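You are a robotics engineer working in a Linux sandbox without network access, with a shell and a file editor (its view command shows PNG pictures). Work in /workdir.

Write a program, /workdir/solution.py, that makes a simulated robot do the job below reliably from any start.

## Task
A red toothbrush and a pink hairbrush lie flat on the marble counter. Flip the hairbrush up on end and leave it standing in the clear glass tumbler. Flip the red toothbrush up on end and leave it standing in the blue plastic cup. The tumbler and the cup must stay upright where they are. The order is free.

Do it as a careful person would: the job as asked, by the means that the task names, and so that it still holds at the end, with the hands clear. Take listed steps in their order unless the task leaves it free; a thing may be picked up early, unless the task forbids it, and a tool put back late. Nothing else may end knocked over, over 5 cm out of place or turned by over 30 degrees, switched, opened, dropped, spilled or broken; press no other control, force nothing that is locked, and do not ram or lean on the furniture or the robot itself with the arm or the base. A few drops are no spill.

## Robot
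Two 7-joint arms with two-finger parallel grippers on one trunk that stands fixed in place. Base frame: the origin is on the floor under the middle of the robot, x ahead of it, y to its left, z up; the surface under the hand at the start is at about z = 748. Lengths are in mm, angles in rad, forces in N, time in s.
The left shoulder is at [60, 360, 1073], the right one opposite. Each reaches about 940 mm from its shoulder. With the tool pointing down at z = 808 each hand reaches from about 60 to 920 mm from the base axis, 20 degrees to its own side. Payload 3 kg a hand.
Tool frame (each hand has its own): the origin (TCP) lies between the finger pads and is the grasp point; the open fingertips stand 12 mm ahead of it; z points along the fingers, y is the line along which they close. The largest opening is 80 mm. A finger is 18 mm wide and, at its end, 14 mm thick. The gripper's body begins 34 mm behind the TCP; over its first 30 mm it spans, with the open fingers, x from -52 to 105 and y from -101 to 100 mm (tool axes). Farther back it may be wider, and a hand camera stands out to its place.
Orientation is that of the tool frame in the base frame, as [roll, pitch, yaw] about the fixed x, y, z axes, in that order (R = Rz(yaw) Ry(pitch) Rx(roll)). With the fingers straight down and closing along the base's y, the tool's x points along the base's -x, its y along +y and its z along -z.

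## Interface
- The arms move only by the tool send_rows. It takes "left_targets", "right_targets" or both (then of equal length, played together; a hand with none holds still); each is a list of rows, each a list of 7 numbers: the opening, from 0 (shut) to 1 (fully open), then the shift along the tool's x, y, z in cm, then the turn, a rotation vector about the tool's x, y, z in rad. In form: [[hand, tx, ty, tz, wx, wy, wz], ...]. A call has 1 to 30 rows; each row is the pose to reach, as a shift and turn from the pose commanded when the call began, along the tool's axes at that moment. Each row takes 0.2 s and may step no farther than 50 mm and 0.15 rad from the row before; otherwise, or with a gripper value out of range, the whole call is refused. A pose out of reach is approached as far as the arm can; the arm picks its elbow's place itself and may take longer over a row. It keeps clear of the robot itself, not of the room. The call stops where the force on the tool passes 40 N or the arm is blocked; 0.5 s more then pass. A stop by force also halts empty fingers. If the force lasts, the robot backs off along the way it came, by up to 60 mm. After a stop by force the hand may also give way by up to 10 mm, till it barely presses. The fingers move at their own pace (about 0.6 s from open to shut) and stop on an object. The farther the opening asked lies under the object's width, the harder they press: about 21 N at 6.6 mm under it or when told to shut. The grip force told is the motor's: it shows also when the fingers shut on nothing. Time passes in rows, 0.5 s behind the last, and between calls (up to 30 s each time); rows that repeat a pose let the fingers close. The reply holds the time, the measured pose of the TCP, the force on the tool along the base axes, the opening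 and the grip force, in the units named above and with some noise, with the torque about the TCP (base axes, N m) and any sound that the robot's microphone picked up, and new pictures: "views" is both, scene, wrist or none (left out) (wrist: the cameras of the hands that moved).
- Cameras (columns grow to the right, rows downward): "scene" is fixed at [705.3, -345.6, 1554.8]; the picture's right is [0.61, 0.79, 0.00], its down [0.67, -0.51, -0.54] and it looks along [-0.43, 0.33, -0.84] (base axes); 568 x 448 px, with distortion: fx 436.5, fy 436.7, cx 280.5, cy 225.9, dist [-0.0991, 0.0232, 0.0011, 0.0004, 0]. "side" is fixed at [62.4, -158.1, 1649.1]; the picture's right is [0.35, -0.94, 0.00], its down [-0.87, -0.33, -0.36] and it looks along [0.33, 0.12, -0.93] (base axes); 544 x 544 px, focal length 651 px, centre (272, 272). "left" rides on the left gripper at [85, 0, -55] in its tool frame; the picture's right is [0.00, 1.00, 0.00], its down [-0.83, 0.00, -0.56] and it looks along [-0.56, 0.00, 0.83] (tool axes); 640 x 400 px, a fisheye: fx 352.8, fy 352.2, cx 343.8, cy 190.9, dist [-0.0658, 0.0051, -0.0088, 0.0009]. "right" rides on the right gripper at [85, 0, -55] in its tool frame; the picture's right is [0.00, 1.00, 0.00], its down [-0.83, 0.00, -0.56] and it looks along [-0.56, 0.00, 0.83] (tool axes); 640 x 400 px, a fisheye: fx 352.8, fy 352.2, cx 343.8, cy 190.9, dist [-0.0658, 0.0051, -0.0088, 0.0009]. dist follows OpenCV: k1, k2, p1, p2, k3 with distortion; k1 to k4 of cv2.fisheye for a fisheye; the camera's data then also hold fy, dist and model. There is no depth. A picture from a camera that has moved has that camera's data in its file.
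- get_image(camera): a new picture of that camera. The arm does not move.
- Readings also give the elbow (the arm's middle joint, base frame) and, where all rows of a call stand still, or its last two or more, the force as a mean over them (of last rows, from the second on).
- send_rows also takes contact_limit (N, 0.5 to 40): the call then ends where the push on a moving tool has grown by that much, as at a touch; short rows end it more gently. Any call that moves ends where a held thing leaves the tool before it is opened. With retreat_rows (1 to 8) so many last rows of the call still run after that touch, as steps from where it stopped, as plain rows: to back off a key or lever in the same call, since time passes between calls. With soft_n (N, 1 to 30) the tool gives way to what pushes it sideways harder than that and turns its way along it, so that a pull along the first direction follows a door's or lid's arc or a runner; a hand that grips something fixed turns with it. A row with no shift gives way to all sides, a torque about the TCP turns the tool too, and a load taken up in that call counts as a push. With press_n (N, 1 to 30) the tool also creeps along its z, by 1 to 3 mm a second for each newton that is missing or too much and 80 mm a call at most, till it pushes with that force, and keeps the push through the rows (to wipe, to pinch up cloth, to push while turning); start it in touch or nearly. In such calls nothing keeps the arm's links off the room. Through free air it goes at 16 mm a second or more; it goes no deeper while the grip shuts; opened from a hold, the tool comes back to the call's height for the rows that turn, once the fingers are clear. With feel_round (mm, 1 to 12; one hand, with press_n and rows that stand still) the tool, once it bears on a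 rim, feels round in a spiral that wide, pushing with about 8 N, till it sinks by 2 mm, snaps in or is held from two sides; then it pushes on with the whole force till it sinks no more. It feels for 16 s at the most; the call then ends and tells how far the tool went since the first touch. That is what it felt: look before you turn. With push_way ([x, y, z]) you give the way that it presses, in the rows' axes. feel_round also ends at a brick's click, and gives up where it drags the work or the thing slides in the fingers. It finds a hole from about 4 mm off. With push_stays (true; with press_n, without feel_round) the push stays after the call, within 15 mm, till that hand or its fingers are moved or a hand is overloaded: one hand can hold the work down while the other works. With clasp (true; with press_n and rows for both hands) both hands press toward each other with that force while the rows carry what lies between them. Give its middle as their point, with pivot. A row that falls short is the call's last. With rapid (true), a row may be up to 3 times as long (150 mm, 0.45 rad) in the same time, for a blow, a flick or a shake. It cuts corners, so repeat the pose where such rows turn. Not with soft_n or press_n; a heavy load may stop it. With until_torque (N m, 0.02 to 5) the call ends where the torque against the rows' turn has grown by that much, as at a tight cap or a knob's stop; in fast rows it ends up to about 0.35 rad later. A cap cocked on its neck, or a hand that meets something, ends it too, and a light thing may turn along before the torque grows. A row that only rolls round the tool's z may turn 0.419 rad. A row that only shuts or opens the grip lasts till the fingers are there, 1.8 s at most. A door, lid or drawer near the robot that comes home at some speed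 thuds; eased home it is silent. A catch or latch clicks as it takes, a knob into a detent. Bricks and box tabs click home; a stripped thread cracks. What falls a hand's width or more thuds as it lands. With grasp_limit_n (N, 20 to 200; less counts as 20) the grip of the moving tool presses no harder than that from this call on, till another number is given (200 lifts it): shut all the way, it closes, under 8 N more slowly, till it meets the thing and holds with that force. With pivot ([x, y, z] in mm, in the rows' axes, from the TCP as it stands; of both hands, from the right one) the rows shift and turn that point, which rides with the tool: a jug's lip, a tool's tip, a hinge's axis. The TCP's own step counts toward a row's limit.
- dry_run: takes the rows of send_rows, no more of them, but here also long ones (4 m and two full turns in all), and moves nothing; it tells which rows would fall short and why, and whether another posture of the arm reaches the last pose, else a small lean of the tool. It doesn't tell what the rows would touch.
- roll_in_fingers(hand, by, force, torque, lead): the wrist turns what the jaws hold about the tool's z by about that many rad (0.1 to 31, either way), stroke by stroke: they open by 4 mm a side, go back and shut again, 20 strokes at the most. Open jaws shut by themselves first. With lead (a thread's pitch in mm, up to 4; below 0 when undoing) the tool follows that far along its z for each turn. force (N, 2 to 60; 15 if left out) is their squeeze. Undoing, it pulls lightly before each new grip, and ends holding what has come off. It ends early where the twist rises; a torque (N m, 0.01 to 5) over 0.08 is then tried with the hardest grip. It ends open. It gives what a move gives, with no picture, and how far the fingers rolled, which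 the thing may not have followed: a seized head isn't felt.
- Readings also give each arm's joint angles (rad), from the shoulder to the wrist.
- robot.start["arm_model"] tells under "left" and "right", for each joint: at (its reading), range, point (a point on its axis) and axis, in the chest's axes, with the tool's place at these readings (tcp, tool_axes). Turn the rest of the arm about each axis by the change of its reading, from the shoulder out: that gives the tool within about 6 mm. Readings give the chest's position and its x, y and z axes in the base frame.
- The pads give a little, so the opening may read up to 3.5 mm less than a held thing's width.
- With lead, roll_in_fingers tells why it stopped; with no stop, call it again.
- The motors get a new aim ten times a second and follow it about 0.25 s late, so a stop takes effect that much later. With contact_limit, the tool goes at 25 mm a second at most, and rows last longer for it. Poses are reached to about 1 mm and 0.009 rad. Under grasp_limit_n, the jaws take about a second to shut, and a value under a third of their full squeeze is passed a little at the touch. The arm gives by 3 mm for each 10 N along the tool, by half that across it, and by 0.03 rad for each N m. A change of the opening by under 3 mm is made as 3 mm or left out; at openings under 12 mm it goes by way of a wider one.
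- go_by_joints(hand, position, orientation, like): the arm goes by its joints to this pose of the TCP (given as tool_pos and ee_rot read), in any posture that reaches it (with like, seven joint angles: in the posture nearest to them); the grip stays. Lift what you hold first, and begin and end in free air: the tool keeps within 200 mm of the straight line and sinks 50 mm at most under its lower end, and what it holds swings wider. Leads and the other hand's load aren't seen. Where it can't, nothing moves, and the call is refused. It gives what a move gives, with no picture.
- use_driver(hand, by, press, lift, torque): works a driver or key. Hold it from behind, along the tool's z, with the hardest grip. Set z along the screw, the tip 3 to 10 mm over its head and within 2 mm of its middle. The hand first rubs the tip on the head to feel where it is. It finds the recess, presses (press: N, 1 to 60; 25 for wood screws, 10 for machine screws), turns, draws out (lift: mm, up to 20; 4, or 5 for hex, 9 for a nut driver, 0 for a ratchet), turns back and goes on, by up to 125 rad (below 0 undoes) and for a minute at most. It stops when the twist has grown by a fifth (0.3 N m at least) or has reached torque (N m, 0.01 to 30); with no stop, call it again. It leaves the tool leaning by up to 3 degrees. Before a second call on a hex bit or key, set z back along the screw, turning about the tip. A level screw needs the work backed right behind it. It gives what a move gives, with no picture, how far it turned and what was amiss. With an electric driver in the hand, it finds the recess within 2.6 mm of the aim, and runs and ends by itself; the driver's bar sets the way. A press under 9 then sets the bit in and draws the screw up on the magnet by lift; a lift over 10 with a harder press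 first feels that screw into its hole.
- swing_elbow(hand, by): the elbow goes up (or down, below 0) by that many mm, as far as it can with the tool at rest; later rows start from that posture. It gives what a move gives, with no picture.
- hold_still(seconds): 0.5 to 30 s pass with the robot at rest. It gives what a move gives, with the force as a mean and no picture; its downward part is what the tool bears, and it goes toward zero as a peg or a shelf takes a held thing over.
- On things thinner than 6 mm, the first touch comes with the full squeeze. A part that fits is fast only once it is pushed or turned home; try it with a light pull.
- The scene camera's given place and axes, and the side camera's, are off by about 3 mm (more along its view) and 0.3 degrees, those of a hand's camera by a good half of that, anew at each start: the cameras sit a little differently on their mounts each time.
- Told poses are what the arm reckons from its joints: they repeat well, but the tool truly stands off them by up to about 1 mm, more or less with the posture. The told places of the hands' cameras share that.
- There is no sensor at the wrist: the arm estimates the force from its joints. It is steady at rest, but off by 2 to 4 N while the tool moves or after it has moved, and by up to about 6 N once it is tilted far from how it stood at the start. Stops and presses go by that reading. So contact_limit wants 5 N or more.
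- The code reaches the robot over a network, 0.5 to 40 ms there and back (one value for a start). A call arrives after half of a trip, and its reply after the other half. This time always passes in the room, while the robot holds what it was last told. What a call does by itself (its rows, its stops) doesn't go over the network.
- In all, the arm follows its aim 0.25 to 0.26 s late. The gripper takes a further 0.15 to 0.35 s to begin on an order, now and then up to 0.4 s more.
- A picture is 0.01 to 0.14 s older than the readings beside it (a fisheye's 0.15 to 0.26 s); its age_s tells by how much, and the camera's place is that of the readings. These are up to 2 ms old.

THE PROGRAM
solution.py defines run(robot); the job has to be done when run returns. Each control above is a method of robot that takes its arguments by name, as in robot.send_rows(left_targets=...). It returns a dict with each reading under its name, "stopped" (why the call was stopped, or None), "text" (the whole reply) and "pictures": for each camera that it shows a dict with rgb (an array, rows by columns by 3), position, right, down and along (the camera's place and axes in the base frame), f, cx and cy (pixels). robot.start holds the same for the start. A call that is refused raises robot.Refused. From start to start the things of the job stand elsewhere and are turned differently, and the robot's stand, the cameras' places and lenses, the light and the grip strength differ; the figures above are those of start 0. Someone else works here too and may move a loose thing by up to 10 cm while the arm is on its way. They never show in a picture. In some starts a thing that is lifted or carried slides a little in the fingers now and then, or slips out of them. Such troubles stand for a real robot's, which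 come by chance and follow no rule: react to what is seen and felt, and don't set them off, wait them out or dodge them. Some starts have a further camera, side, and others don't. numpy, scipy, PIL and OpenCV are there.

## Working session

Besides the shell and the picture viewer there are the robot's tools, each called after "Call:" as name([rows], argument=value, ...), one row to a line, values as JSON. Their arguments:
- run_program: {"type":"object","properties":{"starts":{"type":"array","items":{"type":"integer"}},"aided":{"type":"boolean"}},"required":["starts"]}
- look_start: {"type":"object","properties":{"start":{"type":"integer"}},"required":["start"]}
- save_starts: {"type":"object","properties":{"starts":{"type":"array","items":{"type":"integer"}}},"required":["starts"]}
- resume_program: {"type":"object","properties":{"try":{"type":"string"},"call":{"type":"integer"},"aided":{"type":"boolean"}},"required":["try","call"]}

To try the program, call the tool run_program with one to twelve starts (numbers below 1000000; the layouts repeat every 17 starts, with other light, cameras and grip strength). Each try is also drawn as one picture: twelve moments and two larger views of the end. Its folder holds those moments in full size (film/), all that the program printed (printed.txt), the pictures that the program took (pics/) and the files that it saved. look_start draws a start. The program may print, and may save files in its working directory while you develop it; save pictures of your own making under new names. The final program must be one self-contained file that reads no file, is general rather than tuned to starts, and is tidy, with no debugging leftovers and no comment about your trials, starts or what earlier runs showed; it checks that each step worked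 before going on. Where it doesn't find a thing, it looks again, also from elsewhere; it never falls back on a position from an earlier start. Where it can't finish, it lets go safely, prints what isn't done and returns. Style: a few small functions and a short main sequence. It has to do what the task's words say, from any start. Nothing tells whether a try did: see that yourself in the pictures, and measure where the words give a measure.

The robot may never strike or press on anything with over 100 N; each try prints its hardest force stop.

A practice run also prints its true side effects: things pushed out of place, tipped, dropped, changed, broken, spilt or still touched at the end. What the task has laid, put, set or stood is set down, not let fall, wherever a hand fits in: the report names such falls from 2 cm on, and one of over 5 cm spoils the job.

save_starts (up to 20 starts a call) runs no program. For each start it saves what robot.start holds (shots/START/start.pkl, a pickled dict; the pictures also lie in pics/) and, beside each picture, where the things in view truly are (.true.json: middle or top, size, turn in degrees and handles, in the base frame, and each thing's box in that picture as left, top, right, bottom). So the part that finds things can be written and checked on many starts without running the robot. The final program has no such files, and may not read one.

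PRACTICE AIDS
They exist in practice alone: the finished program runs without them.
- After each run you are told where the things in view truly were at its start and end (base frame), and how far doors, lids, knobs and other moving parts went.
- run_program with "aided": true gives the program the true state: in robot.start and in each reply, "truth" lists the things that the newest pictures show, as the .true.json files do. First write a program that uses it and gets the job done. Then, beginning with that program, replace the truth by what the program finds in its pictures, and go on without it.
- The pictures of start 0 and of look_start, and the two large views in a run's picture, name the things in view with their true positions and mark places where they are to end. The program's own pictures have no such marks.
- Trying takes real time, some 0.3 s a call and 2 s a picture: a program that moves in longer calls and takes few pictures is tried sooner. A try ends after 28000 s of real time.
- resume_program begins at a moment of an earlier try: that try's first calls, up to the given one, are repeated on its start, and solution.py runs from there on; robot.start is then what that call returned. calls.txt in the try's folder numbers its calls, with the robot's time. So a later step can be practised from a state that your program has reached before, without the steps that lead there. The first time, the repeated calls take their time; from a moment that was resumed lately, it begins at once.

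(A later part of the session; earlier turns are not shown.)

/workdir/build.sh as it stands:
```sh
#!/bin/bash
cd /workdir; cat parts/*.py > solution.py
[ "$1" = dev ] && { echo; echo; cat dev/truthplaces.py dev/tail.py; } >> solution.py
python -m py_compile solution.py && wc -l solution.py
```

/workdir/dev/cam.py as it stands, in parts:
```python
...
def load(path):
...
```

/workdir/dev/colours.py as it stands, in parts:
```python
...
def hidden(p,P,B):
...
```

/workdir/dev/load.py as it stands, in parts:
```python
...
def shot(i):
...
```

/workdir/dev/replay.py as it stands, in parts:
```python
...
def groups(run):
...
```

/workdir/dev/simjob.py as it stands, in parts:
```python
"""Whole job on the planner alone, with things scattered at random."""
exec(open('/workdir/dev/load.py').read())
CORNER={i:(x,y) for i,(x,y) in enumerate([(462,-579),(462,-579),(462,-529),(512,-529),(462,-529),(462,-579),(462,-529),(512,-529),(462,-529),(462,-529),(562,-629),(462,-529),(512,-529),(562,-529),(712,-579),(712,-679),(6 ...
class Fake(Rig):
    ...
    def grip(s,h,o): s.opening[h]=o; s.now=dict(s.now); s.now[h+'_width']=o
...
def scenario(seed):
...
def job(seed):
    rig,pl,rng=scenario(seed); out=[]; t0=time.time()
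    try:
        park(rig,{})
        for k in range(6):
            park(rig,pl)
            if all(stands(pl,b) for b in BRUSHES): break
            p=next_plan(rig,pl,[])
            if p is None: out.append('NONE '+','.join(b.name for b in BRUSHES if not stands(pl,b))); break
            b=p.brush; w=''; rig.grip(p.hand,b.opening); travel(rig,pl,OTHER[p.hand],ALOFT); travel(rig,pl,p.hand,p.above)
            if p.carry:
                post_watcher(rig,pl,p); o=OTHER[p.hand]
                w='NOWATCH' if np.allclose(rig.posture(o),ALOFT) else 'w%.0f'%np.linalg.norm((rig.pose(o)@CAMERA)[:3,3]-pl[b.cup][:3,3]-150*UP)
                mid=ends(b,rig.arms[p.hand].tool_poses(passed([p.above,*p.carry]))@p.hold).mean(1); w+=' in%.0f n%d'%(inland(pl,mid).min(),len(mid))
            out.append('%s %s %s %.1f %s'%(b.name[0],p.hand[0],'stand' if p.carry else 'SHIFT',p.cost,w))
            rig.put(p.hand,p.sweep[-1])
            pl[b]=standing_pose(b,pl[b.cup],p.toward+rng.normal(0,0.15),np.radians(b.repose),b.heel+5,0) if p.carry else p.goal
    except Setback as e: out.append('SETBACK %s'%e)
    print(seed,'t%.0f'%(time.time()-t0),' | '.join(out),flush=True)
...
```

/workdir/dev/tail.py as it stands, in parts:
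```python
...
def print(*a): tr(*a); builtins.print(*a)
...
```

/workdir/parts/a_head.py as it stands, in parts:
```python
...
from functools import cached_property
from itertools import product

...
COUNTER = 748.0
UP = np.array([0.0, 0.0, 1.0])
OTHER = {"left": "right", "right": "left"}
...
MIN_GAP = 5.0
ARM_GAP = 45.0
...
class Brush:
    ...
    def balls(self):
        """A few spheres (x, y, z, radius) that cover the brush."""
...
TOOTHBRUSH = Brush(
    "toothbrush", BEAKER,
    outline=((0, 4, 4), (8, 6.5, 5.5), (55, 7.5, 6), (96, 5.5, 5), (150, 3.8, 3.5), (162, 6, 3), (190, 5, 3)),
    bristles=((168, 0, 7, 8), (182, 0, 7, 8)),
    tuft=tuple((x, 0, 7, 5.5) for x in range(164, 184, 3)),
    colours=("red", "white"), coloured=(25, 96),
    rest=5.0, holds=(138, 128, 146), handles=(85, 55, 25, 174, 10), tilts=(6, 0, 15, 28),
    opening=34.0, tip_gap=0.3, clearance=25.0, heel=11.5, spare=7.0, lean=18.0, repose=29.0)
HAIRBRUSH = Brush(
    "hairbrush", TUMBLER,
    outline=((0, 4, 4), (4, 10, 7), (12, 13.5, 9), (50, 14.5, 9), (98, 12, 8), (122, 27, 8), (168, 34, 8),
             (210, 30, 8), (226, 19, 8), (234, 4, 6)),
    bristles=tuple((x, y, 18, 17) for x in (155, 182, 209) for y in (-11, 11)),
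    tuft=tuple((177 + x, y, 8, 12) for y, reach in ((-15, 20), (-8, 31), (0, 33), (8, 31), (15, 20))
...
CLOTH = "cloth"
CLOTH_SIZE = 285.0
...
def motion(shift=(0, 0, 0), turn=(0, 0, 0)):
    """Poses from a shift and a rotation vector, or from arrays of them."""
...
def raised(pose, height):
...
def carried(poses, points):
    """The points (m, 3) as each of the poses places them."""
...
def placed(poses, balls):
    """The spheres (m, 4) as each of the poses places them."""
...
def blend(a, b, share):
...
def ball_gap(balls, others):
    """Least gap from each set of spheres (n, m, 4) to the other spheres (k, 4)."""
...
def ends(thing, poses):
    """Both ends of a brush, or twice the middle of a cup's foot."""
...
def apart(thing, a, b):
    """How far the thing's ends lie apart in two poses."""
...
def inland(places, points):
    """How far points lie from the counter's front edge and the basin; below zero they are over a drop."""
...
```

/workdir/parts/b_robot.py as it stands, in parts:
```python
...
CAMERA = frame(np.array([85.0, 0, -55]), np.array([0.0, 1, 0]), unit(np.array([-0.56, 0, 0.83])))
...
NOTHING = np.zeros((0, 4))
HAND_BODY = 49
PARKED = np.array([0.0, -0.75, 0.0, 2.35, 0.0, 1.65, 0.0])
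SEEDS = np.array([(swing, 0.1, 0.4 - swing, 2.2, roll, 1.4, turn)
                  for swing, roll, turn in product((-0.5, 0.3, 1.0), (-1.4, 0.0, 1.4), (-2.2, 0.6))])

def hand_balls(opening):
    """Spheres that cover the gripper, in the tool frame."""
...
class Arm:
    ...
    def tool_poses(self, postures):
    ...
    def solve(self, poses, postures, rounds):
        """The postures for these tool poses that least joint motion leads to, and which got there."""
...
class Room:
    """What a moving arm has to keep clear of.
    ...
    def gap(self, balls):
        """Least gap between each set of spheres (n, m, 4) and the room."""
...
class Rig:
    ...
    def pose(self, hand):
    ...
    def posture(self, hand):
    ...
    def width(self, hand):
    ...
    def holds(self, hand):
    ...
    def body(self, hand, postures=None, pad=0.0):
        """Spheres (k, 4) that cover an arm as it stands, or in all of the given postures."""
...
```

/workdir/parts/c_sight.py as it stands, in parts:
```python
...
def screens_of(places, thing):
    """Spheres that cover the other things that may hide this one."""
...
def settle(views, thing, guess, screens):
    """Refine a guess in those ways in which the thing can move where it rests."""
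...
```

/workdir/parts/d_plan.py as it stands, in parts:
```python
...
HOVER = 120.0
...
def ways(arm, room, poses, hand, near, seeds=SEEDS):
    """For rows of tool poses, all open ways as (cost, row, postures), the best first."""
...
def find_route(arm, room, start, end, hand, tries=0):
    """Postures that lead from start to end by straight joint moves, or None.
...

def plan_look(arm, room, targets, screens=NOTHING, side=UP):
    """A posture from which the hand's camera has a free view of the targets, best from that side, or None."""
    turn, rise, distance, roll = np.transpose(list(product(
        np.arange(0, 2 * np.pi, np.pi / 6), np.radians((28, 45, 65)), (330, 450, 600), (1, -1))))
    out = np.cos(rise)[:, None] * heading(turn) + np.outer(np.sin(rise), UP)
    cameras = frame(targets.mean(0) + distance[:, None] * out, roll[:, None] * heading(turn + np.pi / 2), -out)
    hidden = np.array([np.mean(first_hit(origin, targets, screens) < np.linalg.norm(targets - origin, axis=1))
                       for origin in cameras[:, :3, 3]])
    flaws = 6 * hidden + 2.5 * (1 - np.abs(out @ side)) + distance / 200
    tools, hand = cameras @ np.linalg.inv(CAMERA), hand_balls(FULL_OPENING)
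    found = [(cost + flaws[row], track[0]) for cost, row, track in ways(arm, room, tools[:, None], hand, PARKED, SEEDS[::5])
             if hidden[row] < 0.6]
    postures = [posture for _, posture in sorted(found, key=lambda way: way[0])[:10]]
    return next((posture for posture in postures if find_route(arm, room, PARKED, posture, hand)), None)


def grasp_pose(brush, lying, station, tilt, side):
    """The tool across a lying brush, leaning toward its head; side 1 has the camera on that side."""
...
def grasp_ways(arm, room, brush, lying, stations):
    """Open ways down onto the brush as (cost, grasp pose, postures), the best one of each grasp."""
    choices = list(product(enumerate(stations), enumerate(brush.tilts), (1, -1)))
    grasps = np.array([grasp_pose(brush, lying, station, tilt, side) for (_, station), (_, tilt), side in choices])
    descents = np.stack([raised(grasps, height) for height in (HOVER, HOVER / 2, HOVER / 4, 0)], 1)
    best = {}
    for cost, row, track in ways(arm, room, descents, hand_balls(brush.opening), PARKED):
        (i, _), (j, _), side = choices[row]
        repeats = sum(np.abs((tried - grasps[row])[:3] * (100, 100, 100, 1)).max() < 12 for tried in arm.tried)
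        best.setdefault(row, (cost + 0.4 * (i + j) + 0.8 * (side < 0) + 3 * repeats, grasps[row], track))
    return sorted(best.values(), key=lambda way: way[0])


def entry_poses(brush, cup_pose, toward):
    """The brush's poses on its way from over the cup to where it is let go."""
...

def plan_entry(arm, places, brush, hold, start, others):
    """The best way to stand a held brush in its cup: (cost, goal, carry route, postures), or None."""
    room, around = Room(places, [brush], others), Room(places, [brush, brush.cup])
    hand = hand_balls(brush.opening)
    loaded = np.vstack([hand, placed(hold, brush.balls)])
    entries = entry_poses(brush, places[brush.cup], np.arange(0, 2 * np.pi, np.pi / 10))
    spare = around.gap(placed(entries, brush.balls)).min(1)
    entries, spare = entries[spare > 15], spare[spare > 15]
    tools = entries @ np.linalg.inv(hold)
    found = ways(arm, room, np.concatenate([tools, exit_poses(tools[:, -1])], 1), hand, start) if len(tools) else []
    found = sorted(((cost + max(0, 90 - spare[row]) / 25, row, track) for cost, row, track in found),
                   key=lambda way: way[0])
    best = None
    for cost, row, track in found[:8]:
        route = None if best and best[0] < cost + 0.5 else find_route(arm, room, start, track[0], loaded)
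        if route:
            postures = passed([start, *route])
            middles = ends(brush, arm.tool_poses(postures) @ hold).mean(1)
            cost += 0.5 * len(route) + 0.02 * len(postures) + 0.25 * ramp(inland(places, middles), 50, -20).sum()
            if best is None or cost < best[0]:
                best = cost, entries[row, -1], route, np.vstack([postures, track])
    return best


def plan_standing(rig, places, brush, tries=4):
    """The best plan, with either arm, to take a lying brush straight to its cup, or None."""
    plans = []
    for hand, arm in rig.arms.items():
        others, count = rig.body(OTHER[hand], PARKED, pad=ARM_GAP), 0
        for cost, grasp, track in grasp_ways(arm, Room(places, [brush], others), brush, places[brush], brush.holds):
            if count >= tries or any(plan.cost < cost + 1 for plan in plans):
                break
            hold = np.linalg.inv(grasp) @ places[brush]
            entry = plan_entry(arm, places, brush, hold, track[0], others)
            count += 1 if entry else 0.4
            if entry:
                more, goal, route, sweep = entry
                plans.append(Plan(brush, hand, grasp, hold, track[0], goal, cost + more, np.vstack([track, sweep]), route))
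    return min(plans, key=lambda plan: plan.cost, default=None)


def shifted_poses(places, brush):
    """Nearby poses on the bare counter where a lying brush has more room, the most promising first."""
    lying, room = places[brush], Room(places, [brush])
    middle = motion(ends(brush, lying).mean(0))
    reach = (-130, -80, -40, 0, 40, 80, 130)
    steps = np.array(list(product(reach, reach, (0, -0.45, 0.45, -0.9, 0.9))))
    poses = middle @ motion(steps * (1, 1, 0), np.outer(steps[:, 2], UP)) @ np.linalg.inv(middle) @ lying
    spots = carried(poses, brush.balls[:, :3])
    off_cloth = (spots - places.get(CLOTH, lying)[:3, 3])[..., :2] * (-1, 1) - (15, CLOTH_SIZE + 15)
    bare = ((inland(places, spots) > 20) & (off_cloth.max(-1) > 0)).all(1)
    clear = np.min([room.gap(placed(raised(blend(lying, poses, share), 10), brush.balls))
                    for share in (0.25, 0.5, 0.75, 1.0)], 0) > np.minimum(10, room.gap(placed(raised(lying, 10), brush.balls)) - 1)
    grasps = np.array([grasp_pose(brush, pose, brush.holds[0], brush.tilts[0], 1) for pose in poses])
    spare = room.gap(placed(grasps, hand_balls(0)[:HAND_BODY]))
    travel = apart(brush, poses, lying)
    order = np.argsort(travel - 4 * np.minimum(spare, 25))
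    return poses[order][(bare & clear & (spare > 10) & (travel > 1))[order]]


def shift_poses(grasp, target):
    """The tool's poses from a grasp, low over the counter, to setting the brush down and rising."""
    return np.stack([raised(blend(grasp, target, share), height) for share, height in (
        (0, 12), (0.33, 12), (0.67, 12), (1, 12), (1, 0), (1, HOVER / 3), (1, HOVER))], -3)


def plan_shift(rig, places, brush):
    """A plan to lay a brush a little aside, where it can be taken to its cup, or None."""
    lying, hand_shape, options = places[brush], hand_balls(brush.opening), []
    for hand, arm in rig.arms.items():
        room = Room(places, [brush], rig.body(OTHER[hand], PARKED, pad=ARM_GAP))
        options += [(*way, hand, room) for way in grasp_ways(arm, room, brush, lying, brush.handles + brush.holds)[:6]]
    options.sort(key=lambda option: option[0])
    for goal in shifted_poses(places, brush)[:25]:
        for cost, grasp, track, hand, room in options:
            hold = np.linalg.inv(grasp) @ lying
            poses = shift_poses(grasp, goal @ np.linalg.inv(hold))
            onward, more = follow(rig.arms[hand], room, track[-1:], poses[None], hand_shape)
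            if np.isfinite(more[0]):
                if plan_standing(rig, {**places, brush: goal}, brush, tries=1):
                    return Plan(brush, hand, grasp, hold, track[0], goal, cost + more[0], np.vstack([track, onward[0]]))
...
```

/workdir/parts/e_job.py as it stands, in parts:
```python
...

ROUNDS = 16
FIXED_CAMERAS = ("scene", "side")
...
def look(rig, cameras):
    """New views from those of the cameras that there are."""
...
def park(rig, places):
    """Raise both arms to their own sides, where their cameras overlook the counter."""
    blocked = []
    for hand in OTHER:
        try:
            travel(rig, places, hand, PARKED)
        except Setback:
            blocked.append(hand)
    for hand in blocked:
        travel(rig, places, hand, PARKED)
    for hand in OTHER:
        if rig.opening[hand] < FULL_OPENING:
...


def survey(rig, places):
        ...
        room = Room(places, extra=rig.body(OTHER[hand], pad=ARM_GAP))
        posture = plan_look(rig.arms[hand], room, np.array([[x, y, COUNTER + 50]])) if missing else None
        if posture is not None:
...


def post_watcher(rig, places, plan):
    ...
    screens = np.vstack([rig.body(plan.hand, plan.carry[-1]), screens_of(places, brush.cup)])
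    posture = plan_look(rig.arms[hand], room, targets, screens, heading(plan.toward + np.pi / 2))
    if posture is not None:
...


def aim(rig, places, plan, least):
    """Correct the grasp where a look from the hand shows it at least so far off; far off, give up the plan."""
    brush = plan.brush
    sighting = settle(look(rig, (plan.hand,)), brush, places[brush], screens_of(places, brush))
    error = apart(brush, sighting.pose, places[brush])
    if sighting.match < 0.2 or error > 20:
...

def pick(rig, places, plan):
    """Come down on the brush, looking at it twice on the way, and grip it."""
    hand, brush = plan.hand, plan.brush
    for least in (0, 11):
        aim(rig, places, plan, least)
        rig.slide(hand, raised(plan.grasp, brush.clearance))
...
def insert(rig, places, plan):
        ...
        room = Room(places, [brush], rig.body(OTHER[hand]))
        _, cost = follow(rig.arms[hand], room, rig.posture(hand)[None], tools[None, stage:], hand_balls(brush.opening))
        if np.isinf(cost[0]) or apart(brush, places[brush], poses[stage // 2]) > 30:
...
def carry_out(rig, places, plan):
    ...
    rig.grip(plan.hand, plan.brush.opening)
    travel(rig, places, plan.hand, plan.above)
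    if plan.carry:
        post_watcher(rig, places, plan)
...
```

View /tmp/a.png

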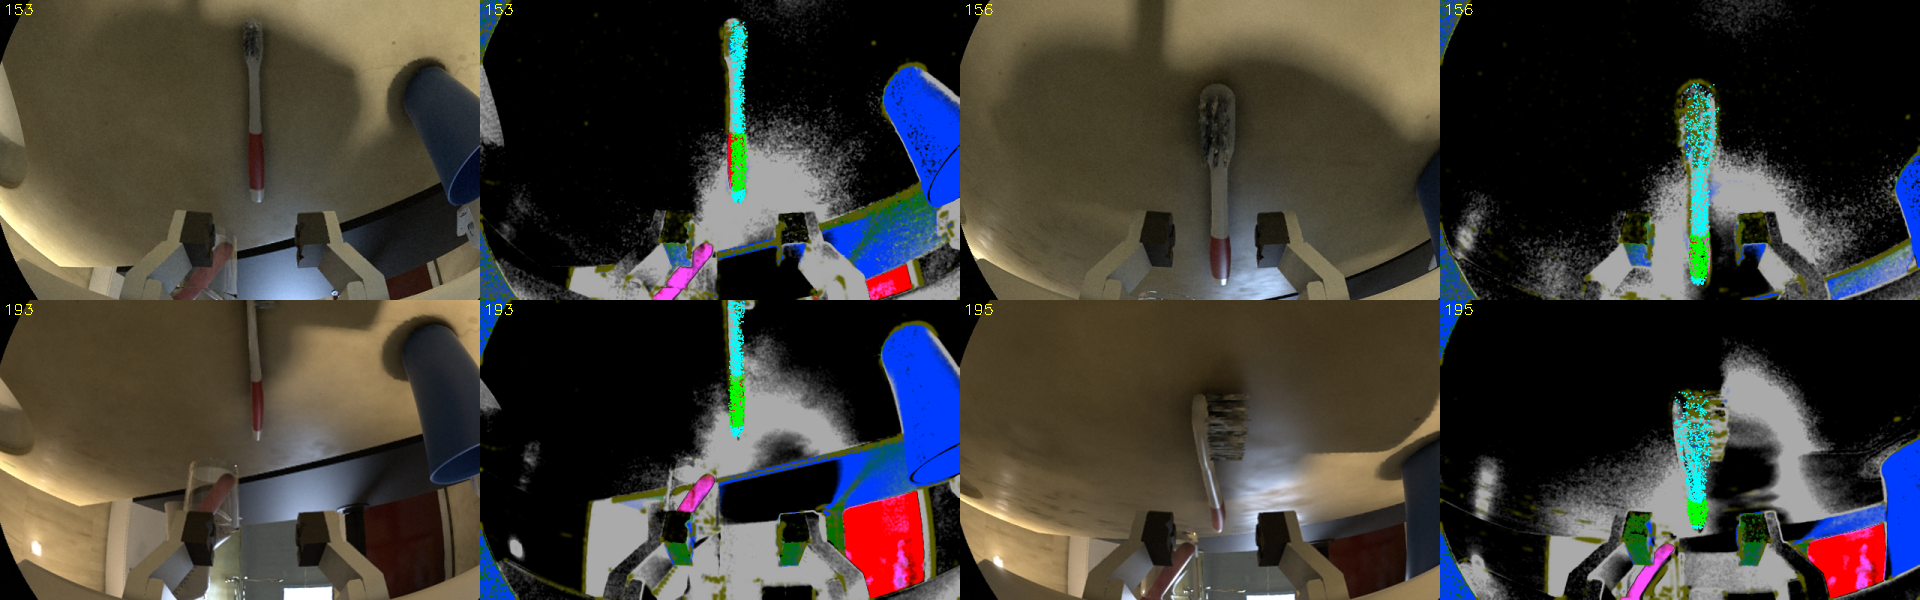

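```bash
cd /workdir && export OMP_NUM_THREADS=1 OPENBLAS_NUM_THREADS=1 && cat > /tmp/v.py <<'EOF'
__name__='x'
exec(open('/workdir/dev/replay.py').read())
for tag,grp,views,rig,pl,places in groups('020_start44'):
    if tag=='insert':
        e=grp[-1][1]; b=TOOTHBRUSH; h='right'; tool=rig.pose(h); arm=rig.arms[h]
        for hold in (e['hold'],np.linalg.inv(tool)@e['held']):
            poses=entry_poses(b,places[b.cup],np.radians(-108)); tools=poses@np.linalg.inv(hold)
            print(apart(b,tool@hold,poses[0]))
            q=rig.posture(h)[None]; hb=hand_balls(b.opening)
            for T in tools:
                q,ok=arm.solve(T[None],q,24); B=arm.balls(q,hb)
                print(ok,q,'room',Room(places,[b]).gap(B),Room(places,[b]).gap(B[:,-len(hb):]),'other',ball_gap(B,rig.body('left')),'col',ball_gap(B[:,8:],arm.column)-10,'slack',np.minimum(q-arm.low,arm.high-q).min())
        break
EOF
python /tmp/v.py
```

```text
0.6062779890601165
[ True] [[-1.3  -1.11  1.85  1.88 -0.13  1.91 -1.13]] room [21.81] [123.04] other [190.46] col [280.39] slack 0.6152409775643255
[ True] [[-1.36 -1.19  1.97  1.88  0.    1.83 -1.04]] room [25.61] [42.77] other [173.29] col [295.15] slack 0.5400029421722243
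[ True] [[-1.37 -1.18  1.99  1.92  0.09  1.73 -1.  ]] room [13.9] [13.9] other [174.67] col [284.5] slack 0.5486132685618499
[ True] [[-1.34 -1.14  1.98  2.    0.14  1.64 -0.99]] room [7.07] [7.07] other [183.29] col [273.96] slack 0.589050959676382
3.3181575089770527
[ True] [[-1.31 -1.12  1.86  1.88 -0.13  1.92 -1.13]] room [21.63] [119.66] other [188.44] col [280.56] slack 0.6084710703251273
[ True] [[-1.37 -1.2   1.97  1.87 -0.    1.84 -1.04]] room [26.24] [39.37] other [171.81] col [295.91] slack 0.5317423500718013
[ True] [[-1.37 -1.19  2.    1.92  0.09  1.74 -1.  ]] room [10.64] [10.64] other [172.59] col [283.69] slack 0.5396666617992751
[ True] [[-1.35 -1.15  1.98  1.99  0.14  1.65 -0.99]] room [3.7] [3.7] other [180.86] col [273.38] slack 0.5798583030121329
```

```bash
cd /workdir && export OMP_NUM_THREADS=1 OPENBLAS_NUM_THREADS=1 && cat > /tmp/v.py <<'EOF'
exec(open('/workdir/dev/load.py').read())
from dataclasses import replace
for b0,leans,tilts in ((TOOTHBRUSH,(18,22),(0,4,6,10,15,20,28)),(HAIRBRUSH,(25,),(-8,0,8,16))):
  for lean in leans:
    b=replace(b0,lean=lean); cup=motion((400,0,COUNTER)); room=Room({b.cup:cup}); lying=motion((400,300,COUNTER+b.rest))
    for side in (1,-1):
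      for st in sorted(b.holds):
        row=[]
        for tilt in tilts:
            hold=np.linalg.inv(grasp_pose(b,lying,st,tilt,side))@lying; T=entry_poses(b,cup,np.pi/2)@np.linalg.inv(hold)
            row.append(room.gap(placed(T,hand_balls(b.opening))).min())
        print(b.name,lean,'side',side,st,np.round(row))
EOF
python /tmp/v.py
```

```text
toothbrush 18 side 1 128 [-1.  4.  7. 13. 20. 26. 29.]
toothbrush 18 side 1 138 [ 7. 13. 16. 21. 28. 35. 39.]
toothbrush 18 side 1 146 [14. 20. 23. 28. 35. 42. 46.]
toothbrush 18 side -1 128 [10. 14. 16. 20. 24. 28. 29.]
toothbrush 18 side -1 138 [ 7. 11. 13. 17. 22. 28. 39.]
toothbrush 18 side -1 146 [ 4.  9. 11. 15. 22. 29. 42.]
toothbrush 22 side 1 128 [-1.  5.  8. 13. 20. 25. 27.]
toothbrush 22 side 1 138 [ 9. 14. 17. 22. 29. 35. 36.]
toothbrush 22 side 1 146 [16. 21. 24. 30. 37. 42. 44.]
toothbrush 22 side -1 128 [ 5.  9. 11. 15. 18. 23. 27.]
toothbrush 22 side -1 138 [ 2.  6.  8. 11. 17. 23. 35.]
toothbrush 22 side -1 146 [-1.  3.  5. 10. 17. 25. 39.]
hairbrush 25 side 1 136 [ 8. 18. 29. 40.]
hairbrush 25 side 1 150 [21. 31. 42. 53.]
hairbrush 25 side 1 168 [37. 47. 58. 69.]
hairbrush 25 side -1 136 [-9. -2.  7. 19.]
hairbrush 25 side -1 150 [-15.  -6.   9.  25.]
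hairbrush 25 side -1 168 [-12.   2.  20.  37.]
```

```bash
cd /workdir && python - <<'EOF'
def sub(path, old, new, count=1):
    s = open(path).read()
    assert s.count(old) >= 1, (path, old)
    s = s.replace(old, new) if count == 0 else s.replace(old, new, count)
    open(path, "w").write(s)

A, B, C, D, E = (f"parts/{n}.py" for n in ("a_head", "b_robot", "c_sight", "d_plan", "e_job"))
sub(A, "holds=(138, 128, 146), handles=(85, 55, 25, 174, 10), tilts=(6, 0, 15, 28)", "holds=(139, 145, 129), handles=(85, 55, 25, 174, 10), tilts=(8, 2, 16, 28)")
sub(D, '''def plan_entry(arm, places, brush, hold, start, others):
    """The best way to stand a held brush in its cup: (cost, goal, carry route, postures), or None."""''',
'''def plan_entry(arm, places, brush, hold, start, others, margin=0.0):
    """The best way to stand a held brush in its cup: (cost, goal, carry route, postures), or None."""''')
sub(D, '''    hand = hand_balls(brush.opening)
    loaded = np.vstack''', '''    hand = hand_balls(brush.opening) + (0, 0, 0, margin)
    loaded = np.vstack''')
sub(D, "entry = plan_entry(arm, places, brush, hold, track[0], others)", "entry = plan_entry(arm, places, brush, hold, track[0], others, margin=6.0)")
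sub(E, '''    """Correct the grasp where a look from the hand shows it at least so far off; far off, give up the plan."""
    brush = plan.brush
    sighting = settle(look(rig, (plan.hand,)), brush, places[brush], screens_of(places, brush))
''', '''    """Look from the hand, or in glare from elsewhere, and correct a grasp that is off by at least so much."""
    brush = plan.brush
    for cameras in ((plan.hand,), (OTHER[plan.hand], *FIXED_CAMERAS)):
        sighting = settle(look(rig, cameras), brush, places[brush], screens_of(places, brush))
        if sighting.match > 0.2:
            break
''')
sub(E, "ROUNDS = 16", "ROUNDS = 24")
EOF
./build.sh dev; export OMP_NUM_THREADS=1 OPENBLAS_NUM_THREADS=1 && (python dev/simjob.py $(seq 0 2 130) > /tmp/sim_a.txt 2>&1 & python dev/simjob.py $(seq 1 2 130) > /tmp/sim_b.txt 2>&1; wait); sort -n /tmp/sim_a.txt /tmp/sim_b.txt | grep -E "NONE|SETBACK|NOWATCH|Error|SHIFT.*SHIFT" | cut -c1-170; cat /tmp/sim_a.txt /tmp/sim_b.txt | wc -l;  cat /tmp/sim_a.txt /tmp/sim_b.txt | grep -c SHIFT
```

```text
1219 solution.py
4 t10 h l stand 9.2 w335 in105 n16 | NONE toothbrush
7 t8 h l stand 8.6 w335 in97 n18 | t l SHIFT 6.9  | SETBACK no free way was found for the left arm
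21 t10 h l stand 9.8 w335 in100 n15 | NONE toothbrush
72 t5 h l stand 9.2 w333 in103 n16 | t l SHIFT 7.9  | SETBACK no free way was found for the left arm
88 t5 t r stand 10.0 NOWATCH in142 n37 | h r stand 7.2 w330 in76 n22
89 t10 t l SHIFT 5.7  | t l stand 9.5 w460 in128 n32 | NONE hairbrush
92 t5 h l stand 7.5 w335 in39 n19 | SETBACK no free way was found for the left arm
102 t9 h r stand 7.4 w599 in145 n26 | NONE toothbrush
109 t8 h l stand 9.0 w335 in133 n19 | t l SHIFT 6.9  | SETBACK no free way was found for the left arm
112 t2 t r stand 13.2 NOWATCH in72 n24 | h r stand 12.3 w454 in67 n21
131
36
```

```bash
cd /workdir && grep -h -B1 "no longer lies" runs/0{13,14,19,20}_*/trace.txt | grep aim | cut -c1-120; echo; grep -h " aim " runs/0{19,20}_*/trace.txt | awk '{print $3}' | sort | head -20 | tr '\n' ' '; echo; grep -hE "survey (tumbl|plast)" runs/0{19,20}_*/trace.txt | awk '{print $3,$6,$8}' | sort | awk '{k=$1; if(c[k]++<6) print}'
```

```text
  29.9    aim m0.01 s1.0 d4 err [ 54. -41.   0.  72. -48.   0.]
  21.8    aim m-0.00 s1.0 d2 err [36. 55.  0. 33. 55.  0.]
  31.5    aim m-0.00 s1.0 d5 err [ -69.   -5.    0. -133.  -31.    0.]
  27.6    aim m0.16 s0.7 d25 err [-26.  69.   0. -13. 143.   0.]
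  23.0    aim m-0.04 s1.0 d7 err [ 55. -14.   0.  77.  -6.   0.]
  32.7    aim m-0.00 s1.0 d1 err [ -8.  51.   0. -22.  61.   0.]
  23.6    aim m0.00 s1.0 d4 err [ 26. -56.   0.  16. -98.   0.]
  24.1    aim m0.26 s0.6 d31 err [ -3. -31.   0.  -1. -31.   0.]
  69.7    aim m-0.00 s1.0 d1 err [ -1.  69.   0. -17. 130.   0.]
 195.1    aim m0.15 s1.0 d15 err [-13. -15.   0.   5.  14.   0.]
 226.6    aim m0.13 s1.0 d12 err [-10. -13.   0.   7.  14.   0.]

m-0.00 m-0.00 m-0.04 m0.00 m0.13 m0.15 m0.16 m0.26 m0.35 m0.44 m0.45 m0.49 m0.56 m0.58 m0.58 m0.58 m0.65 m0.65 m0.66 m0.69 
plast m0.61 e0.18
plast m0.63 e0.18
plast m0.65 e0.21
plast m0.68 e0.19
plast m0.69 e0.20
plast m0.71 e0.22
tumbl m0.23 e-0.01
tumbl m0.23 e-0.01
tumbl m0.24 e-0.01
tumbl m0.27 e0.01
tumbl m0.27 e0.01
tumbl m0.28 e0.01
```

```bash
cd /workdir && python - <<'EOF'
def sub(path, old, new, count=1):
    s = open(path).read()
    assert s.count(old) >= 1, (path, old)
    s = s.replace(old, new) if count == 0 else s.replace(old, new, count)
    open(path, "w").write(s)

A, B, C, D, E = (f"parts/{n}.py" for n in ("a_head", "b_robot", "c_sight", "d_plan", "e_job"))
sub(D, "def plan_entry(arm, places, brush, hold, start, others, margin=0.0):", "def plan_entry(arm, places, brush, hold, start, others):")
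sub(D, "hand = hand_balls(brush.opening) + (0, 0, 0, margin)", "hand = hand_balls(brush.opening)")
sub(D, "track[0], others, margin=6.0)", "track[0], others)")
sub(D, '''    """Open ways down onto the brush as (cost, grasp pose, postures), the best one of each grasp."""''',
       '''    """Open ways to and down onto the brush as (cost, grasp pose, postures), one a grasp, the best first."""''')
sub(D, '''    best = {}
    for cost, row, track in ways(arm, room, descents, hand_balls(brush.opening), PARKED):''', '''    best, hand = {}, hand_balls(brush.opening)
    for cost, row, track in ways(arm, room, descents, hand, PARKED):''')
sub(D, '''    return sorted(best.values(), key=lambda way: way[0])
''', '''    return (way for way in sorted(best.values(), key=lambda way: way[0])
            if find_route(arm, room, PARKED, way[2][0], hand, tries=10))
''')
sub(D, '''        options += [(*way, hand, room) for way in grasp_ways(arm, room, brush, lying, brush.handles + brush.holds)[:6]]
''', '''        found = grasp_ways(arm, room, brush, lying, brush.handles + brush.holds)
        options += [(*way, hand, room) for way in islice(found, 6)]
''')
sub(A, "from itertools import product", "from itertools import islice, product")
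sub(E, '''    hand, brush = plan.hand, plan.brush
    for stage, least in''', '''    hand, brush = plan.hand, plan.brush
    shape = hand_balls(brush.opening) - (0, 0, 0, MIN_GAP - 1)
    for stage, least in''')
sub(E, "tools[None, stage:], hand_balls(brush.opening))", "tools[None, stage:], shape)")
EOF
./build.sh dev; export OMP_NUM_THREADS=1 OPENBLAS_NUM_THREADS=1 && (python dev/simjob.py $(seq 0 2 130) > /tmp/sim_a.txt 2>&1 & python dev/simjob.py $(seq 1 2 130) > /tmp/sim_b.txt 2>&1; wait); sort -n /tmp/sim_a.txt /tmp/sim_b.txt | grep -E "NONE|SETBACK|NOWATCH|Error|SHIFT.*SHIFT| t[2-9][0-9] " | cut -c1-170; cat /tmp/sim_a.txt /tmp/sim_b.txt | wc -l;  cat /tmp/sim_a.txt /tmp/sim_b.txt | grep -c SHIFT
```

```text
1222 solution.py
4 t28 h l stand 9.2 w335 in105 n16 | NONE toothbrush
7 t8 h l stand 8.6 w335 in97 n18 | t l SHIFT 6.9  | SETBACK no free way was found for the left arm
21 t26 h l stand 9.8 w335 in100 n15 | NONE toothbrush
72 t7 h l stand 9.2 w333 in103 n16 | t l SHIFT 7.9  | SETBACK no free way was found for the left arm
88 t6 t r stand 9.4 NOWATCH in142 n37 | h r stand 7.2 w330 in76 n22
89 t13 t l SHIFT 5.7  | t l stand 8.9 w460 in128 n32 | h r SHIFT 6.4  | h l stand 13.7 w334 in81 n35
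92 t5 h l stand 7.5 w335 in39 n19 | NONE toothbrush
109 t9 h l stand 9.0 w335 in133 n19 | t l SHIFT 6.9  | SETBACK no free way was found for the left arm
112 t4 t r stand 12.6 NOWATCH in72 n24 | h r stand 11.7 w452 in66 n20
131
37
```

```bash
cd /workdir && export OMP_NUM_THREADS=1 OPENBLAS_NUM_THREADS=1 && cat > /tmp/v.py <<'EOF'
__name__='x'
exec(open('/workdir/dev/simjob.py').read())
import traceback
for seed in (4,92):
    rig,pl,rng=scenario(seed); park(rig,{}); b=TOOTHBRUSH
    print(seed,{getattr(k,'name',k):ends(k,v)[:,:2].round().ravel() if k!=CLOTH else v[:2,3] for k,v in pl.items()})
    for hand,arm in rig.arms.items():
        others=rig.body(OTHER[hand],PARKED,pad=ARM_GAP); room=Room(pl,[b],others)
        for cost,grasp,track in grasp_ways(arm,room,b,pl[b],b.holds):
            hold=np.linalg.inv(grasp)@pl[b]; H=np.linalg.inv(hold); e=plan_entry(arm,pl,b,hold,track[0],others)
            print(hand,'%.1f d %.0f tilt %.0f side %d'%(cost,H[0,3],np.degrees(np.arcsin(-H[0,2])),np.sign(H[0,0])),e and round(e[0],1))
        print(hand,'handles',len(list(grasp_ways(arm,room,b,pl[b],b.handles))))
    print('shifted',len(shifted_poses(pl,b)))
_t=travel
def travel(*a,**k):
    try: _t(*a,**k)
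    except Setback: print([f.name for f in traceback.extract_stack()],a[2],a[0].pose(a[2])[:3,3],a[0].posture(a[2])); raise
job(7); job(72)
EOF
python /tmp/v.py
```

```text
4 {'hairbrush': array([323., 275., 347., 507.]), 'toothbrush': array([ 426., -316.,  242., -266.]), 'plastic cup': array([ 434., -102.,  434., -102.]), 'tumbler': array([296., -56., 296., -56.]), 'cloth': array([ 468., -526.])}
left 3.7 d 141 tilt 8 side -1 None
left 4.1 d 131 tilt 8 side 1 None
left 4.4 d 147 tilt 8 side -1 None
left 4.5 d 131 tilt 8 side -1 None
left 4.6 d 145 tilt 2 side -1 None
left handles 8
right handles 26
shifted 58
92 {'hairbrush': array([598., 458., 401., 331.]), 'toothbrush': array([ 281., -200.,  327., -384.]), 'tumbler': array([417., -78., 417., -78.]), 'plastic cup': array([513.,   0., 513.,   0.]), 'cloth': array([ 518., -526.])}
left handles 12
right handles 0
shifted 70
['<module>', 'job', 'park', 'travel'] left [ 299.48 -238.53  880.61] [ 0.67  0.63  0.59  1.8  -0.42  0.88 -2.57]
['<module>', 'job', 'park', 'travel'] left [ 299.48 -238.53  880.61] [ 0.67  0.63  0.59  1.8  -0.42  0.88 -2.57]
7 t7 h l stand 8.6 w335 in97 n18 | t l SHIFT 6.9  | SETBACK no free way was found for the left arm
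['<module>', 'job', 'park', 'travel'] left [ 430.31 -325.97  883.12] [ 1.04  0.85  0.14  1.35 -0.74  0.81  1.5 ]
['<module>', 'job', 'park', 'travel'] left [ 430.31 -325.97  883.12] [ 1.04  0.85  0.14  1.35 -0.74  0.81  1.5 ]
72 t7 h l stand 9.2 w333 in103 n16 | t l SHIFT 7.9  | SETBACK no free way was found for the left arm
```

```bash
cd /workdir && export OMP_NUM_THREADS=1 OPENBLAS_NUM_THREADS=1 && cat > /tmp/v.py <<'EOF'
__name__='x'
exec(open('/workdir/dev/simjob.py').read())
_t=travel
def travel(rig,places,hand,posture,*a,**k):
    try: _t(rig,places,hand,posture,*a,**k)
    except Setback:
        arm=rig.arms[hand]; Q=np.linspace(rig.posture(hand),posture,12); B=arm.balls(Q,hand_balls(rig.width(hand))); o=rig.body(OTHER[hand])
        print('room',Room(places).gap(B).round(),'\nother',ball_gap(B,o).round(),'\ncol',(ball_gap(B[:,8:],arm.column)-10).round())
        G=cdist(B[0,:,:3],o[:,:3])-B[0,:,3:]-o[:,3]; i,j=np.unravel_index(G.argmin(),G.shape); print(i,B[0,i],j,o[j])
        print(arm.tool_poses(Q)[:,:3,3].round().T)
        for pad in (40,30,20): 
            t=time.time(); r=find_route(arm,Room(places,(),rig.body(OTHER[hand],pad=pad)),Q[0],posture,hand_balls(rig.width(hand)),40); print(pad,r and len(r),time.time()-t)
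        raise SystemExit
job(int(sys.argv[1]))
EOF
python /tmp/v.py 7; python /tmp/v.py 72
```

```text
room [ 13.   8.   9.  58. 145. 208. 196. 203. 218. 213. 207. 199.] 
other [ 58.  52.  57. 100. 161. 209. 249. 284. 323. 362. 401. 438.] 
col [296. 290. 283. 276. 269. 262. 254. 247. 239. 231. 199. 174.]
13 [ 304.86 -245.01 1122.47   56.  ] 75 [ 355.97 -312.81 1213.47   10.  ]
[[ 299.  360.  410.  449.  476.  489.  491.  480.  459.  430.  395.  356.]
 [-239. -189. -133.  -71.   -6.   60.  125.  186.  241.  289.  329.  360.]
 [ 881.  917.  955.  994. 1033. 1071. 1106. 1138. 1165. 1187. 1204. 1216.]]
40 None 1.0307047367095947
30 None 1.0565931797027588
20 2 0.17555904388427734
room [100. 131. 154. 136. 117. 113. 124. 147. 180. 213. 214. 199.] 
other [ 57.   8.  26.  88. 148. 206. 254. 295. 336. 374. 408. 438.] 
col [347. 338. 328. 318. 307. 296. 284. 271. 258. 244. 209. 174.]
13 [ 317.22 -314.53 1096.85   56.  ] 75 [ 355.89 -313.01 1213.68   10.  ]
[[ 430.  491.  538.  569.  584.  583.  568.  540.  502.  456.  407.  356.]
 [-326. -264. -192. -113.  -31.   49.  125.  194.  253.  301.  337.  360.]
 [ 883.  941.  995. 1045. 1088. 1126. 1157. 1182. 1200. 1211. 1217. 1216.]]
40 None 0.8373219966888428
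30 2 0.4575965404510498
20 2 0.18131637573242188
```

```bash
cd /workdir && python - <<'EOF'
def sub(path, old, new, count=1):
    s = open(path).read()
    assert s.count(old) >= 1, (path, old)
    s = s.replace(old, new) if count == 0 else s.replace(old, new, count)
    open(path, "w").write(s)

A, B, C, D, E = (f"parts/{n}.py" for n in ("a_head", "b_robot", "c_sight", "d_plan", "e_job"))
sub(B, "HAND_BODY = 49\n", "")
sub(B, "PARKED = np.array([0.0, -0.75, 0.0, 2.35, 0.0, 1.65, 0.0])\n", "PARKED = np.array([0.0, -0.75, 0.0, 2.35, 0.0, 1.65, 0.0])\nALOFT = np.array([0.0, -0.75, 0.0, 1.85, 0.0, 1.3, 0.0])\n")
sub(D, "rig.body(OTHER[hand], PARKED, pad=ARM_GAP)", "rig.body(OTHER[hand], ALOFT, pad=ARM_GAP)", 0)
sub(D, '''def plan_look(arm, room, targets, screens=NOTHING, side=UP):''', '''def plan_look(arm, room, start, targets, screens=NOTHING, side=UP):''')
sub(D, '''    found = [(cost + flaws[row], track[0]) for cost, row, track in ways(arm, room, tools[:, None], hand, PARKED, SEEDS[::5])
             if hidden[row] < 0.6]
    postures = [posture for _, posture in sorted(found, key=lambda way: way[0])[:10]]
    return next((posture for posture in postures if find_route(arm, room, PARKED, posture, hand)), None)
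''', '''    found = sorted(ways(arm, room, tools[:, None], hand, PARKED, SEEDS[::5]), key=lambda way: way[0] + flaws[way[1]])
    postures = [track[0] for _, row, track in found if hidden[row] < 0.6]
    return next((posture for posture in postures[:10] if find_route(arm, room, start, posture, hand)), None)
''')
s = open(D).read()
a, b = s.index("def shifted_poses("), s.index("def shift_poses(")
s = s[:a] + '''def free_spots(places, brush):
    """Nearby poses on the bare counter to which a lying brush can be moved without touching anything."""
    lying, room = places[brush], Room(places, [brush])
    middle = motion(ends(brush, lying).mean(0))
    reach = (-130, -80, -40, 0, 40, 80, 130)
    steps = np.array([step for step in product(reach, reach, (0, -0.5, 0.5, -1.0, 1.0)) if any(step)])
    poses = middle @ motion(steps * (1, 1, 0), np.outer(steps[:, 2], UP)) @ np.linalg.inv(middle) @ lying
    spots = carried(poses, brush.balls[:, :3])
    off_cloth = (spots - places.get(CLOTH, lying)[:3, 3])[..., :2] * (-1, 1) - (15, CLOTH_SIZE + 15)
    bare = ((inland(places, spots) > 20) & (off_cloth.max(-1) > 0)).all(1)
    gaps = np.array([room.gap(placed(raised(blend(lying, poses, share), 10), brush.balls))
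                     for share in np.linspace(0, 1, 5)])
    return poses[bare & (gaps[1:].min(0) > np.minimum(10, gaps[0] - 1))]


def handy_spots(rig, places, brush):
    """The free spots where an arm can take the brush, the handiest and nearest first."""
    poses, room = free_spots(places, brush), Room(places, [brush])
    effort = np.full(len(poses), np.inf)
    for arm, side in product(rig.arms.values(), (1, -1) if len(poses) else ()):
        grasps = np.array([grasp_pose(brush, pose, brush.holds[0], brush.tilts[0], side) for pose in poses])
        descents = np.stack([raised(grasps, HOVER), grasps], 1)
        for cost, row, _ in ways(arm, room, descents, hand_balls(brush.opening), PARKED, SEEDS[6:12]):
            effort[row] = min(effort[row], cost + (side < 0) + apart(brush, poses[row], places[brush]) / 80)
    return poses[np.argsort(effort)[:np.isfinite(effort).sum()]]


''' + s[b:]
s = s.replace("for goal in shifted_poses(places, brush)[:25]:", "for goal in handy_spots(rig, places, brush)[:40] if options else ():")
open(D, "w").write(s)

sub(E, '''    blocked = []
    for hand in OTHER:
        try:
            travel(rig, places, hand, PARKED)
        except Setback:
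            blocked.append(hand)
    for hand in blocked:
        travel(rig, places, hand, PARKED)
''', '''    for hand in ("left", "right", "left"):
        try:
            travel(rig, places, hand, PARKED)
        except Setback:
            travel(rig, places, OTHER[hand], ALOFT)
            travel(rig, places, hand, PARKED)
''')
sub(E, "plan_look(rig.arms[hand], room, np.array([[x, y, COUNTER + 50]]))", "plan_look(rig.arms[hand], room, PARKED, np.array([[x, y, COUNTER + 50]]))")
sub(E, "plan_look(rig.arms[hand], room, targets,", "plan_look(rig.arms[hand], room, ALOFT, targets,")
sub(E, '''    travel(rig, places, plan.hand, plan.above)
    if plan.carry:''', '''    travel(rig, places, OTHER[plan.hand], ALOFT)
    travel(rig, places, plan.hand, plan.above)
    if plan.carry:''')
sub("dev/simjob.py", "rig.grip(p.hand,b.opening); travel", "rig.grip(p.hand,b.opening); travel(rig,pl,OTHER[p.hand],ALOFT); travel")
sub("dev/simjob.py", "np.allclose(rig.posture(o),PARKED)", "np.allclose(rig.posture(o),ALOFT)")
EOF
export OMP_NUM_THREADS=1 OPENBLAS_NUM_THREADS=1; cat > /tmp/v.py <<'EOF'
exec(open('/workdir/dev/load.py').read())
rig,pl=shot(0)
for q in (PARKED,ALOFT):
    a=rig.arms['right']; T=a.tool_poses(q[None])[0]; B=a.balls(q[None],hand_balls(80))[0]; print(T[:3,3],T[:3,2],(T@CAMERA)[:3,2],'top',(B[:,2]+B[:,3]).max(),'back',(B[:,0]-B[:,3]).min())
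print([ (np.round(pickle.load(open(f'shots/{i}/start.pkl','rb'))['pictures']['scene']['position'])).tolist() for i in range(17)])
EOF
python /tmp/v.py; ./build.sh dev;  (python dev/simjob.py $(seq 0 2 130) > /tmp/sim_a.txt 2>&1 & python dev/simjob.py $(seq 1 2 130) > /tmp/sim_b.txt 2>&1; wait); sort -n /tmp/sim_a.txt /tmp/sim_b.txt | grep -E "NONE|SETBACK|NOWATCH|Error|SHIFT.*SHIFT| t[2-9][0-9] " | cut -c1-170; cat /tmp/sim_a.txt /tmp/sim_b.txt | wc -l;  cat /tmp/sim_a.txt /tmp/sim_b.txt | grep -c SHIFT; sort -n /tmp/sim_a.txt /tmp/sim_b.txt | head -17
```

```text
[ 356.27 -359.89 1216.39] [-0.11 -0.   -0.99] [ 0.47 -0.   -0.88] top 1512.9489921517302 back -225.3559388402709
[ 414.48 -359.88 1514.91] [ 0.68 -0.   -0.74] [ 0.97 -0.   -0.23] top 1749.3647603898428 back -225.3559388402709
[[705.0, -346.0, 1555.0], [201.0, 773.0, 1425.0], [801.0, 39.0, 1539.0], [254.0, 661.0, 1314.0], [283.0, 734.0, 1577.0], [15.0, 845.0, 1493.0], [343.0, 1083.0, 1552.0], [858.0, 538.0, 1462.0], [314.0, 1128.0, 2009.0], [353.0, 913.0, 1480.0], [332.0, 734.0, 1350.0], [419.0, 705.0, 1388.0], [185.0, 779.0, 1503.0], [144.0, 687.0, 1497.0], [1081.0, -296.0, 1479.0], [954.0, 419.0, 1570.0], [988.0, 406.0, 1506.0]]
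1228 solution.py
23 t6 t l stand 9.9 w461 in176 n17 | h r stand 7.4 NOWATCH in81 n21
75 t10 h r stand 7.9 w605 in88 n26 | t l SHIFT 8.6  | t l stand 10.6 NOWATCH in86 n43
131
34
0 t8 h r stand 7.2 w598 in189 n19 | t l SHIFT 5.4  | t l stand 10.7 w612 in77 n34
1 t7 t r stand 8.9 w337 in54 n22 | h r stand 7.0 w453 in119 n19
2 t6 h r stand 7.2 w330 in66 n23 | t l stand 8.4 w341 in78 n17
3 t7 t l stand 8.8 w459 in125 n37 | h r SHIFT 5.5  | h l stand 7.1 w335 in66 n13
4 t3 t l stand 10.9 w459 in128 n25 | h l stand 9.6 w455 in45 n19
5 t5 t r stand 9.6 w336 in150 n26 | h l stand 7.3 w333 in27 n22
6 t5 t l stand 9.3 w609 in137 n17 | h r stand 7.2 w451 in86 n22
7 t9 h r stand 7.9 w605 in88 n26 | t l SHIFT 7.8  | t r stand 9.1 w458 in178 n32
8 t5 h l stand 9.5 w335 in88 n21 | t l SHIFT 5.4  | t l stand 10.3 w603 in34 n36
9 t5 t l stand 8.6 w462 in63 n22 | h l stand 8.9 w335 in120 n21
10 t7 t l stand 11.7 w456 in72 n28 | h r stand 7.6 w451 in112 n22
11 t10 h r stand 7.8 w454 in66 n26 | t r SHIFT 6.0  | t r stand 9.0 w603 in120 n25
12 t5 t r stand 9.9 w453 in148 n19 | h l stand 8.3 w333 in12 n15
13 t4 t r stand 9.0 w337 in93 n28 | h l stand 7.8 w451 in96 n30
14 t5 t l stand 10.7 w462 in69 n18 | h l stand 7.3 w449 in64 n23
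15 t6 t l stand 8.7 w458 in127 n21 | h l stand 7.7 w333 in36 n28
16 t4 t r stand 11.0 w337 in66 n41 | h l stand 7.4 w331 in46 n24
```

```bash
cd /workdir && export OMP_NUM_THREADS=1 OPENBLAS_NUM_THREADS=1; sed -i 's/^ALOFT = .*/ALOFT = np.array([0.0, -0.75, 0.0, 2.08, 0.0, 1.3, 0.0])/' parts/b_robot.py; cat > /tmp/v.py <<'EOF'
exec(open('/workdir/dev/load.py').read())
rig,pl=shot(0)
for q in (PARKED,ALOFT):
    a=rig.arms['right']; T=a.tool_poses(q[None])[0]; B=a.balls(q[None],hand_balls(80))[0]; print(T[:3,3],T[:3,2],(T@CAMERA)[:3,2],'top',(B[:,2]+B[:,3]).max(),'back',(B[:,0]-B[:,3]).min())
seen={}
for f in glob.glob('runs/0[12]*_start*/log.pkl')[:14]:
    for e in pickle.load(open(f,'rb')):
        for t in e['truth'] or []:
            c=t.get('centre') or t.get('top')
            if c and c[2]>1000: seen.setdefault(t['name'],(f.split('/')[1],c,t.get('size')))
for k,v in seen.items(): print(k,v)
EOF
python /tmp/v.py; ./build.sh dev;  (python dev/simjob.py $(seq 0 2 170) > /tmp/sim_a.txt 2>&1 & python dev/simjob.py $(seq 1 2 170) > /tmp/sim_b.txt 2>&1; wait); sort -n /tmp/sim_a.txt /tmp/sim_b.txt | grep -E "NONE|SETBACK|NOWATCH|Error|SHIFT.*SHIFT| t[2-9][0-9] " | cut -c1-170; cat /tmp/sim_a.txt /tmp/sim_b.txt | wc -l;  cat /tmp/sim_a.txt /tmp/sim_b.txt | grep -c SHIFT
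```

```text
[ 356.27 -359.89 1216.39] [-0.11 -0.   -0.99] [ 0.47 -0.   -0.88] top 1512.9489921517302 back -225.3559388402709
[ 436.27 -359.89 1394.69] [ 0.49 -0.   -0.87] [ 0.89 -0.   -0.45] top 1661.6976427228237 back -225.3559388402709
socket switch ('014_start6', [620.0, -535.0, 1147.0], None)
1228 solution.py
23 t6 t l stand 9.9 w461 in176 n17 | h r stand 7.4 NOWATCH in81 n21
143 t2 h l stand 7.8 w335 in39 n18 | NONE toothbrush
160 t5 h l stand 7.1 w334 in40 n18 | NONE toothbrush
171
41
```

```bash
cd /workdir && export OMP_NUM_THREADS=1 OPENBLAS_NUM_THREADS=1; sed -i 's/^ALOFT = .*/ALOFT = np.array([0.0, -0.75, 0.0, 2.0, 0.0, 1.95, 0.0])/' parts/b_robot.py; cat > /tmp/v.py <<'EOF'
__name__='x'
exec(open('/workdir/dev/simjob.py').read())
rig,pl=shot(0)
a=rig.arms['right']; T=a.tool_poses(ALOFT[None])[0]; B=a.balls(ALOFT[None],hand_balls(80))[0]; print(T[:3,3],T[:3,2],(T@CAMERA)[:3,2],'top',(B[:,2]+B[:,3]).max(),a.high)
for seed in (143,160):
    rig,pl,rng=scenario(seed); park(rig,{}); b=TOOTHBRUSH
    print(seed,{getattr(k,'name',k):ends(k,v)[:,:2].round().ravel() if k!=CLOTH else v[:2,3] for k,v in pl.items()})
    for hand,arm in rig.arms.items():
        others=rig.body(OTHER[hand],ALOFT,pad=ARM_GAP); room=Room(pl,[b],others)
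        print(hand,'holds',len(list(grasp_ways(arm,room,b,pl[b],b.holds))),'handles',len(list(grasp_ways(arm,room,b,pl[b],b.handles))))
    print('spots',len(free_spots(pl,b)),len(handy_spots(rig,pl,b)))
job(23)
EOF
python /tmp/v.py
```

```text
[ 319.11 -359.88 1348.06] [-0.06 -0.   -1.  ] [ 0.51 -0.   -0.86] top 1645.6241396503158 [2.86 1.73 2.86 3.04 2.86 3.12 2.08]
143 {'hairbrush': array([558., 512., 376., 364.]), 'toothbrush': array([ 271., -299.,  310., -485.]), 'tumbler': array([ 458., -112.,  458., -112.]), 'plastic cup': array([513.,   0., 513.,   0.]), 'cloth': array([ 518., -526.])}
left holds 0 handles 0
right holds 0 handles 0
spots 54 35
160 {'hairbrush': array([564., 486., 412., 308.]), 'toothbrush': array([ 359., -324.,  210., -442.]), 'tumbler': array([ 458., -112.,  458., -112.]), 'plastic cup': array([513.,   0., 513.,   0.]), 'cloth': array([ 518., -526.])}
left holds 0 handles 3
right holds 0 handles 2
spots 61 36
23 t9 t l stand 9.9 w461 in176 n17 | h r stand 7.4 NOWATCH in81 n21
```

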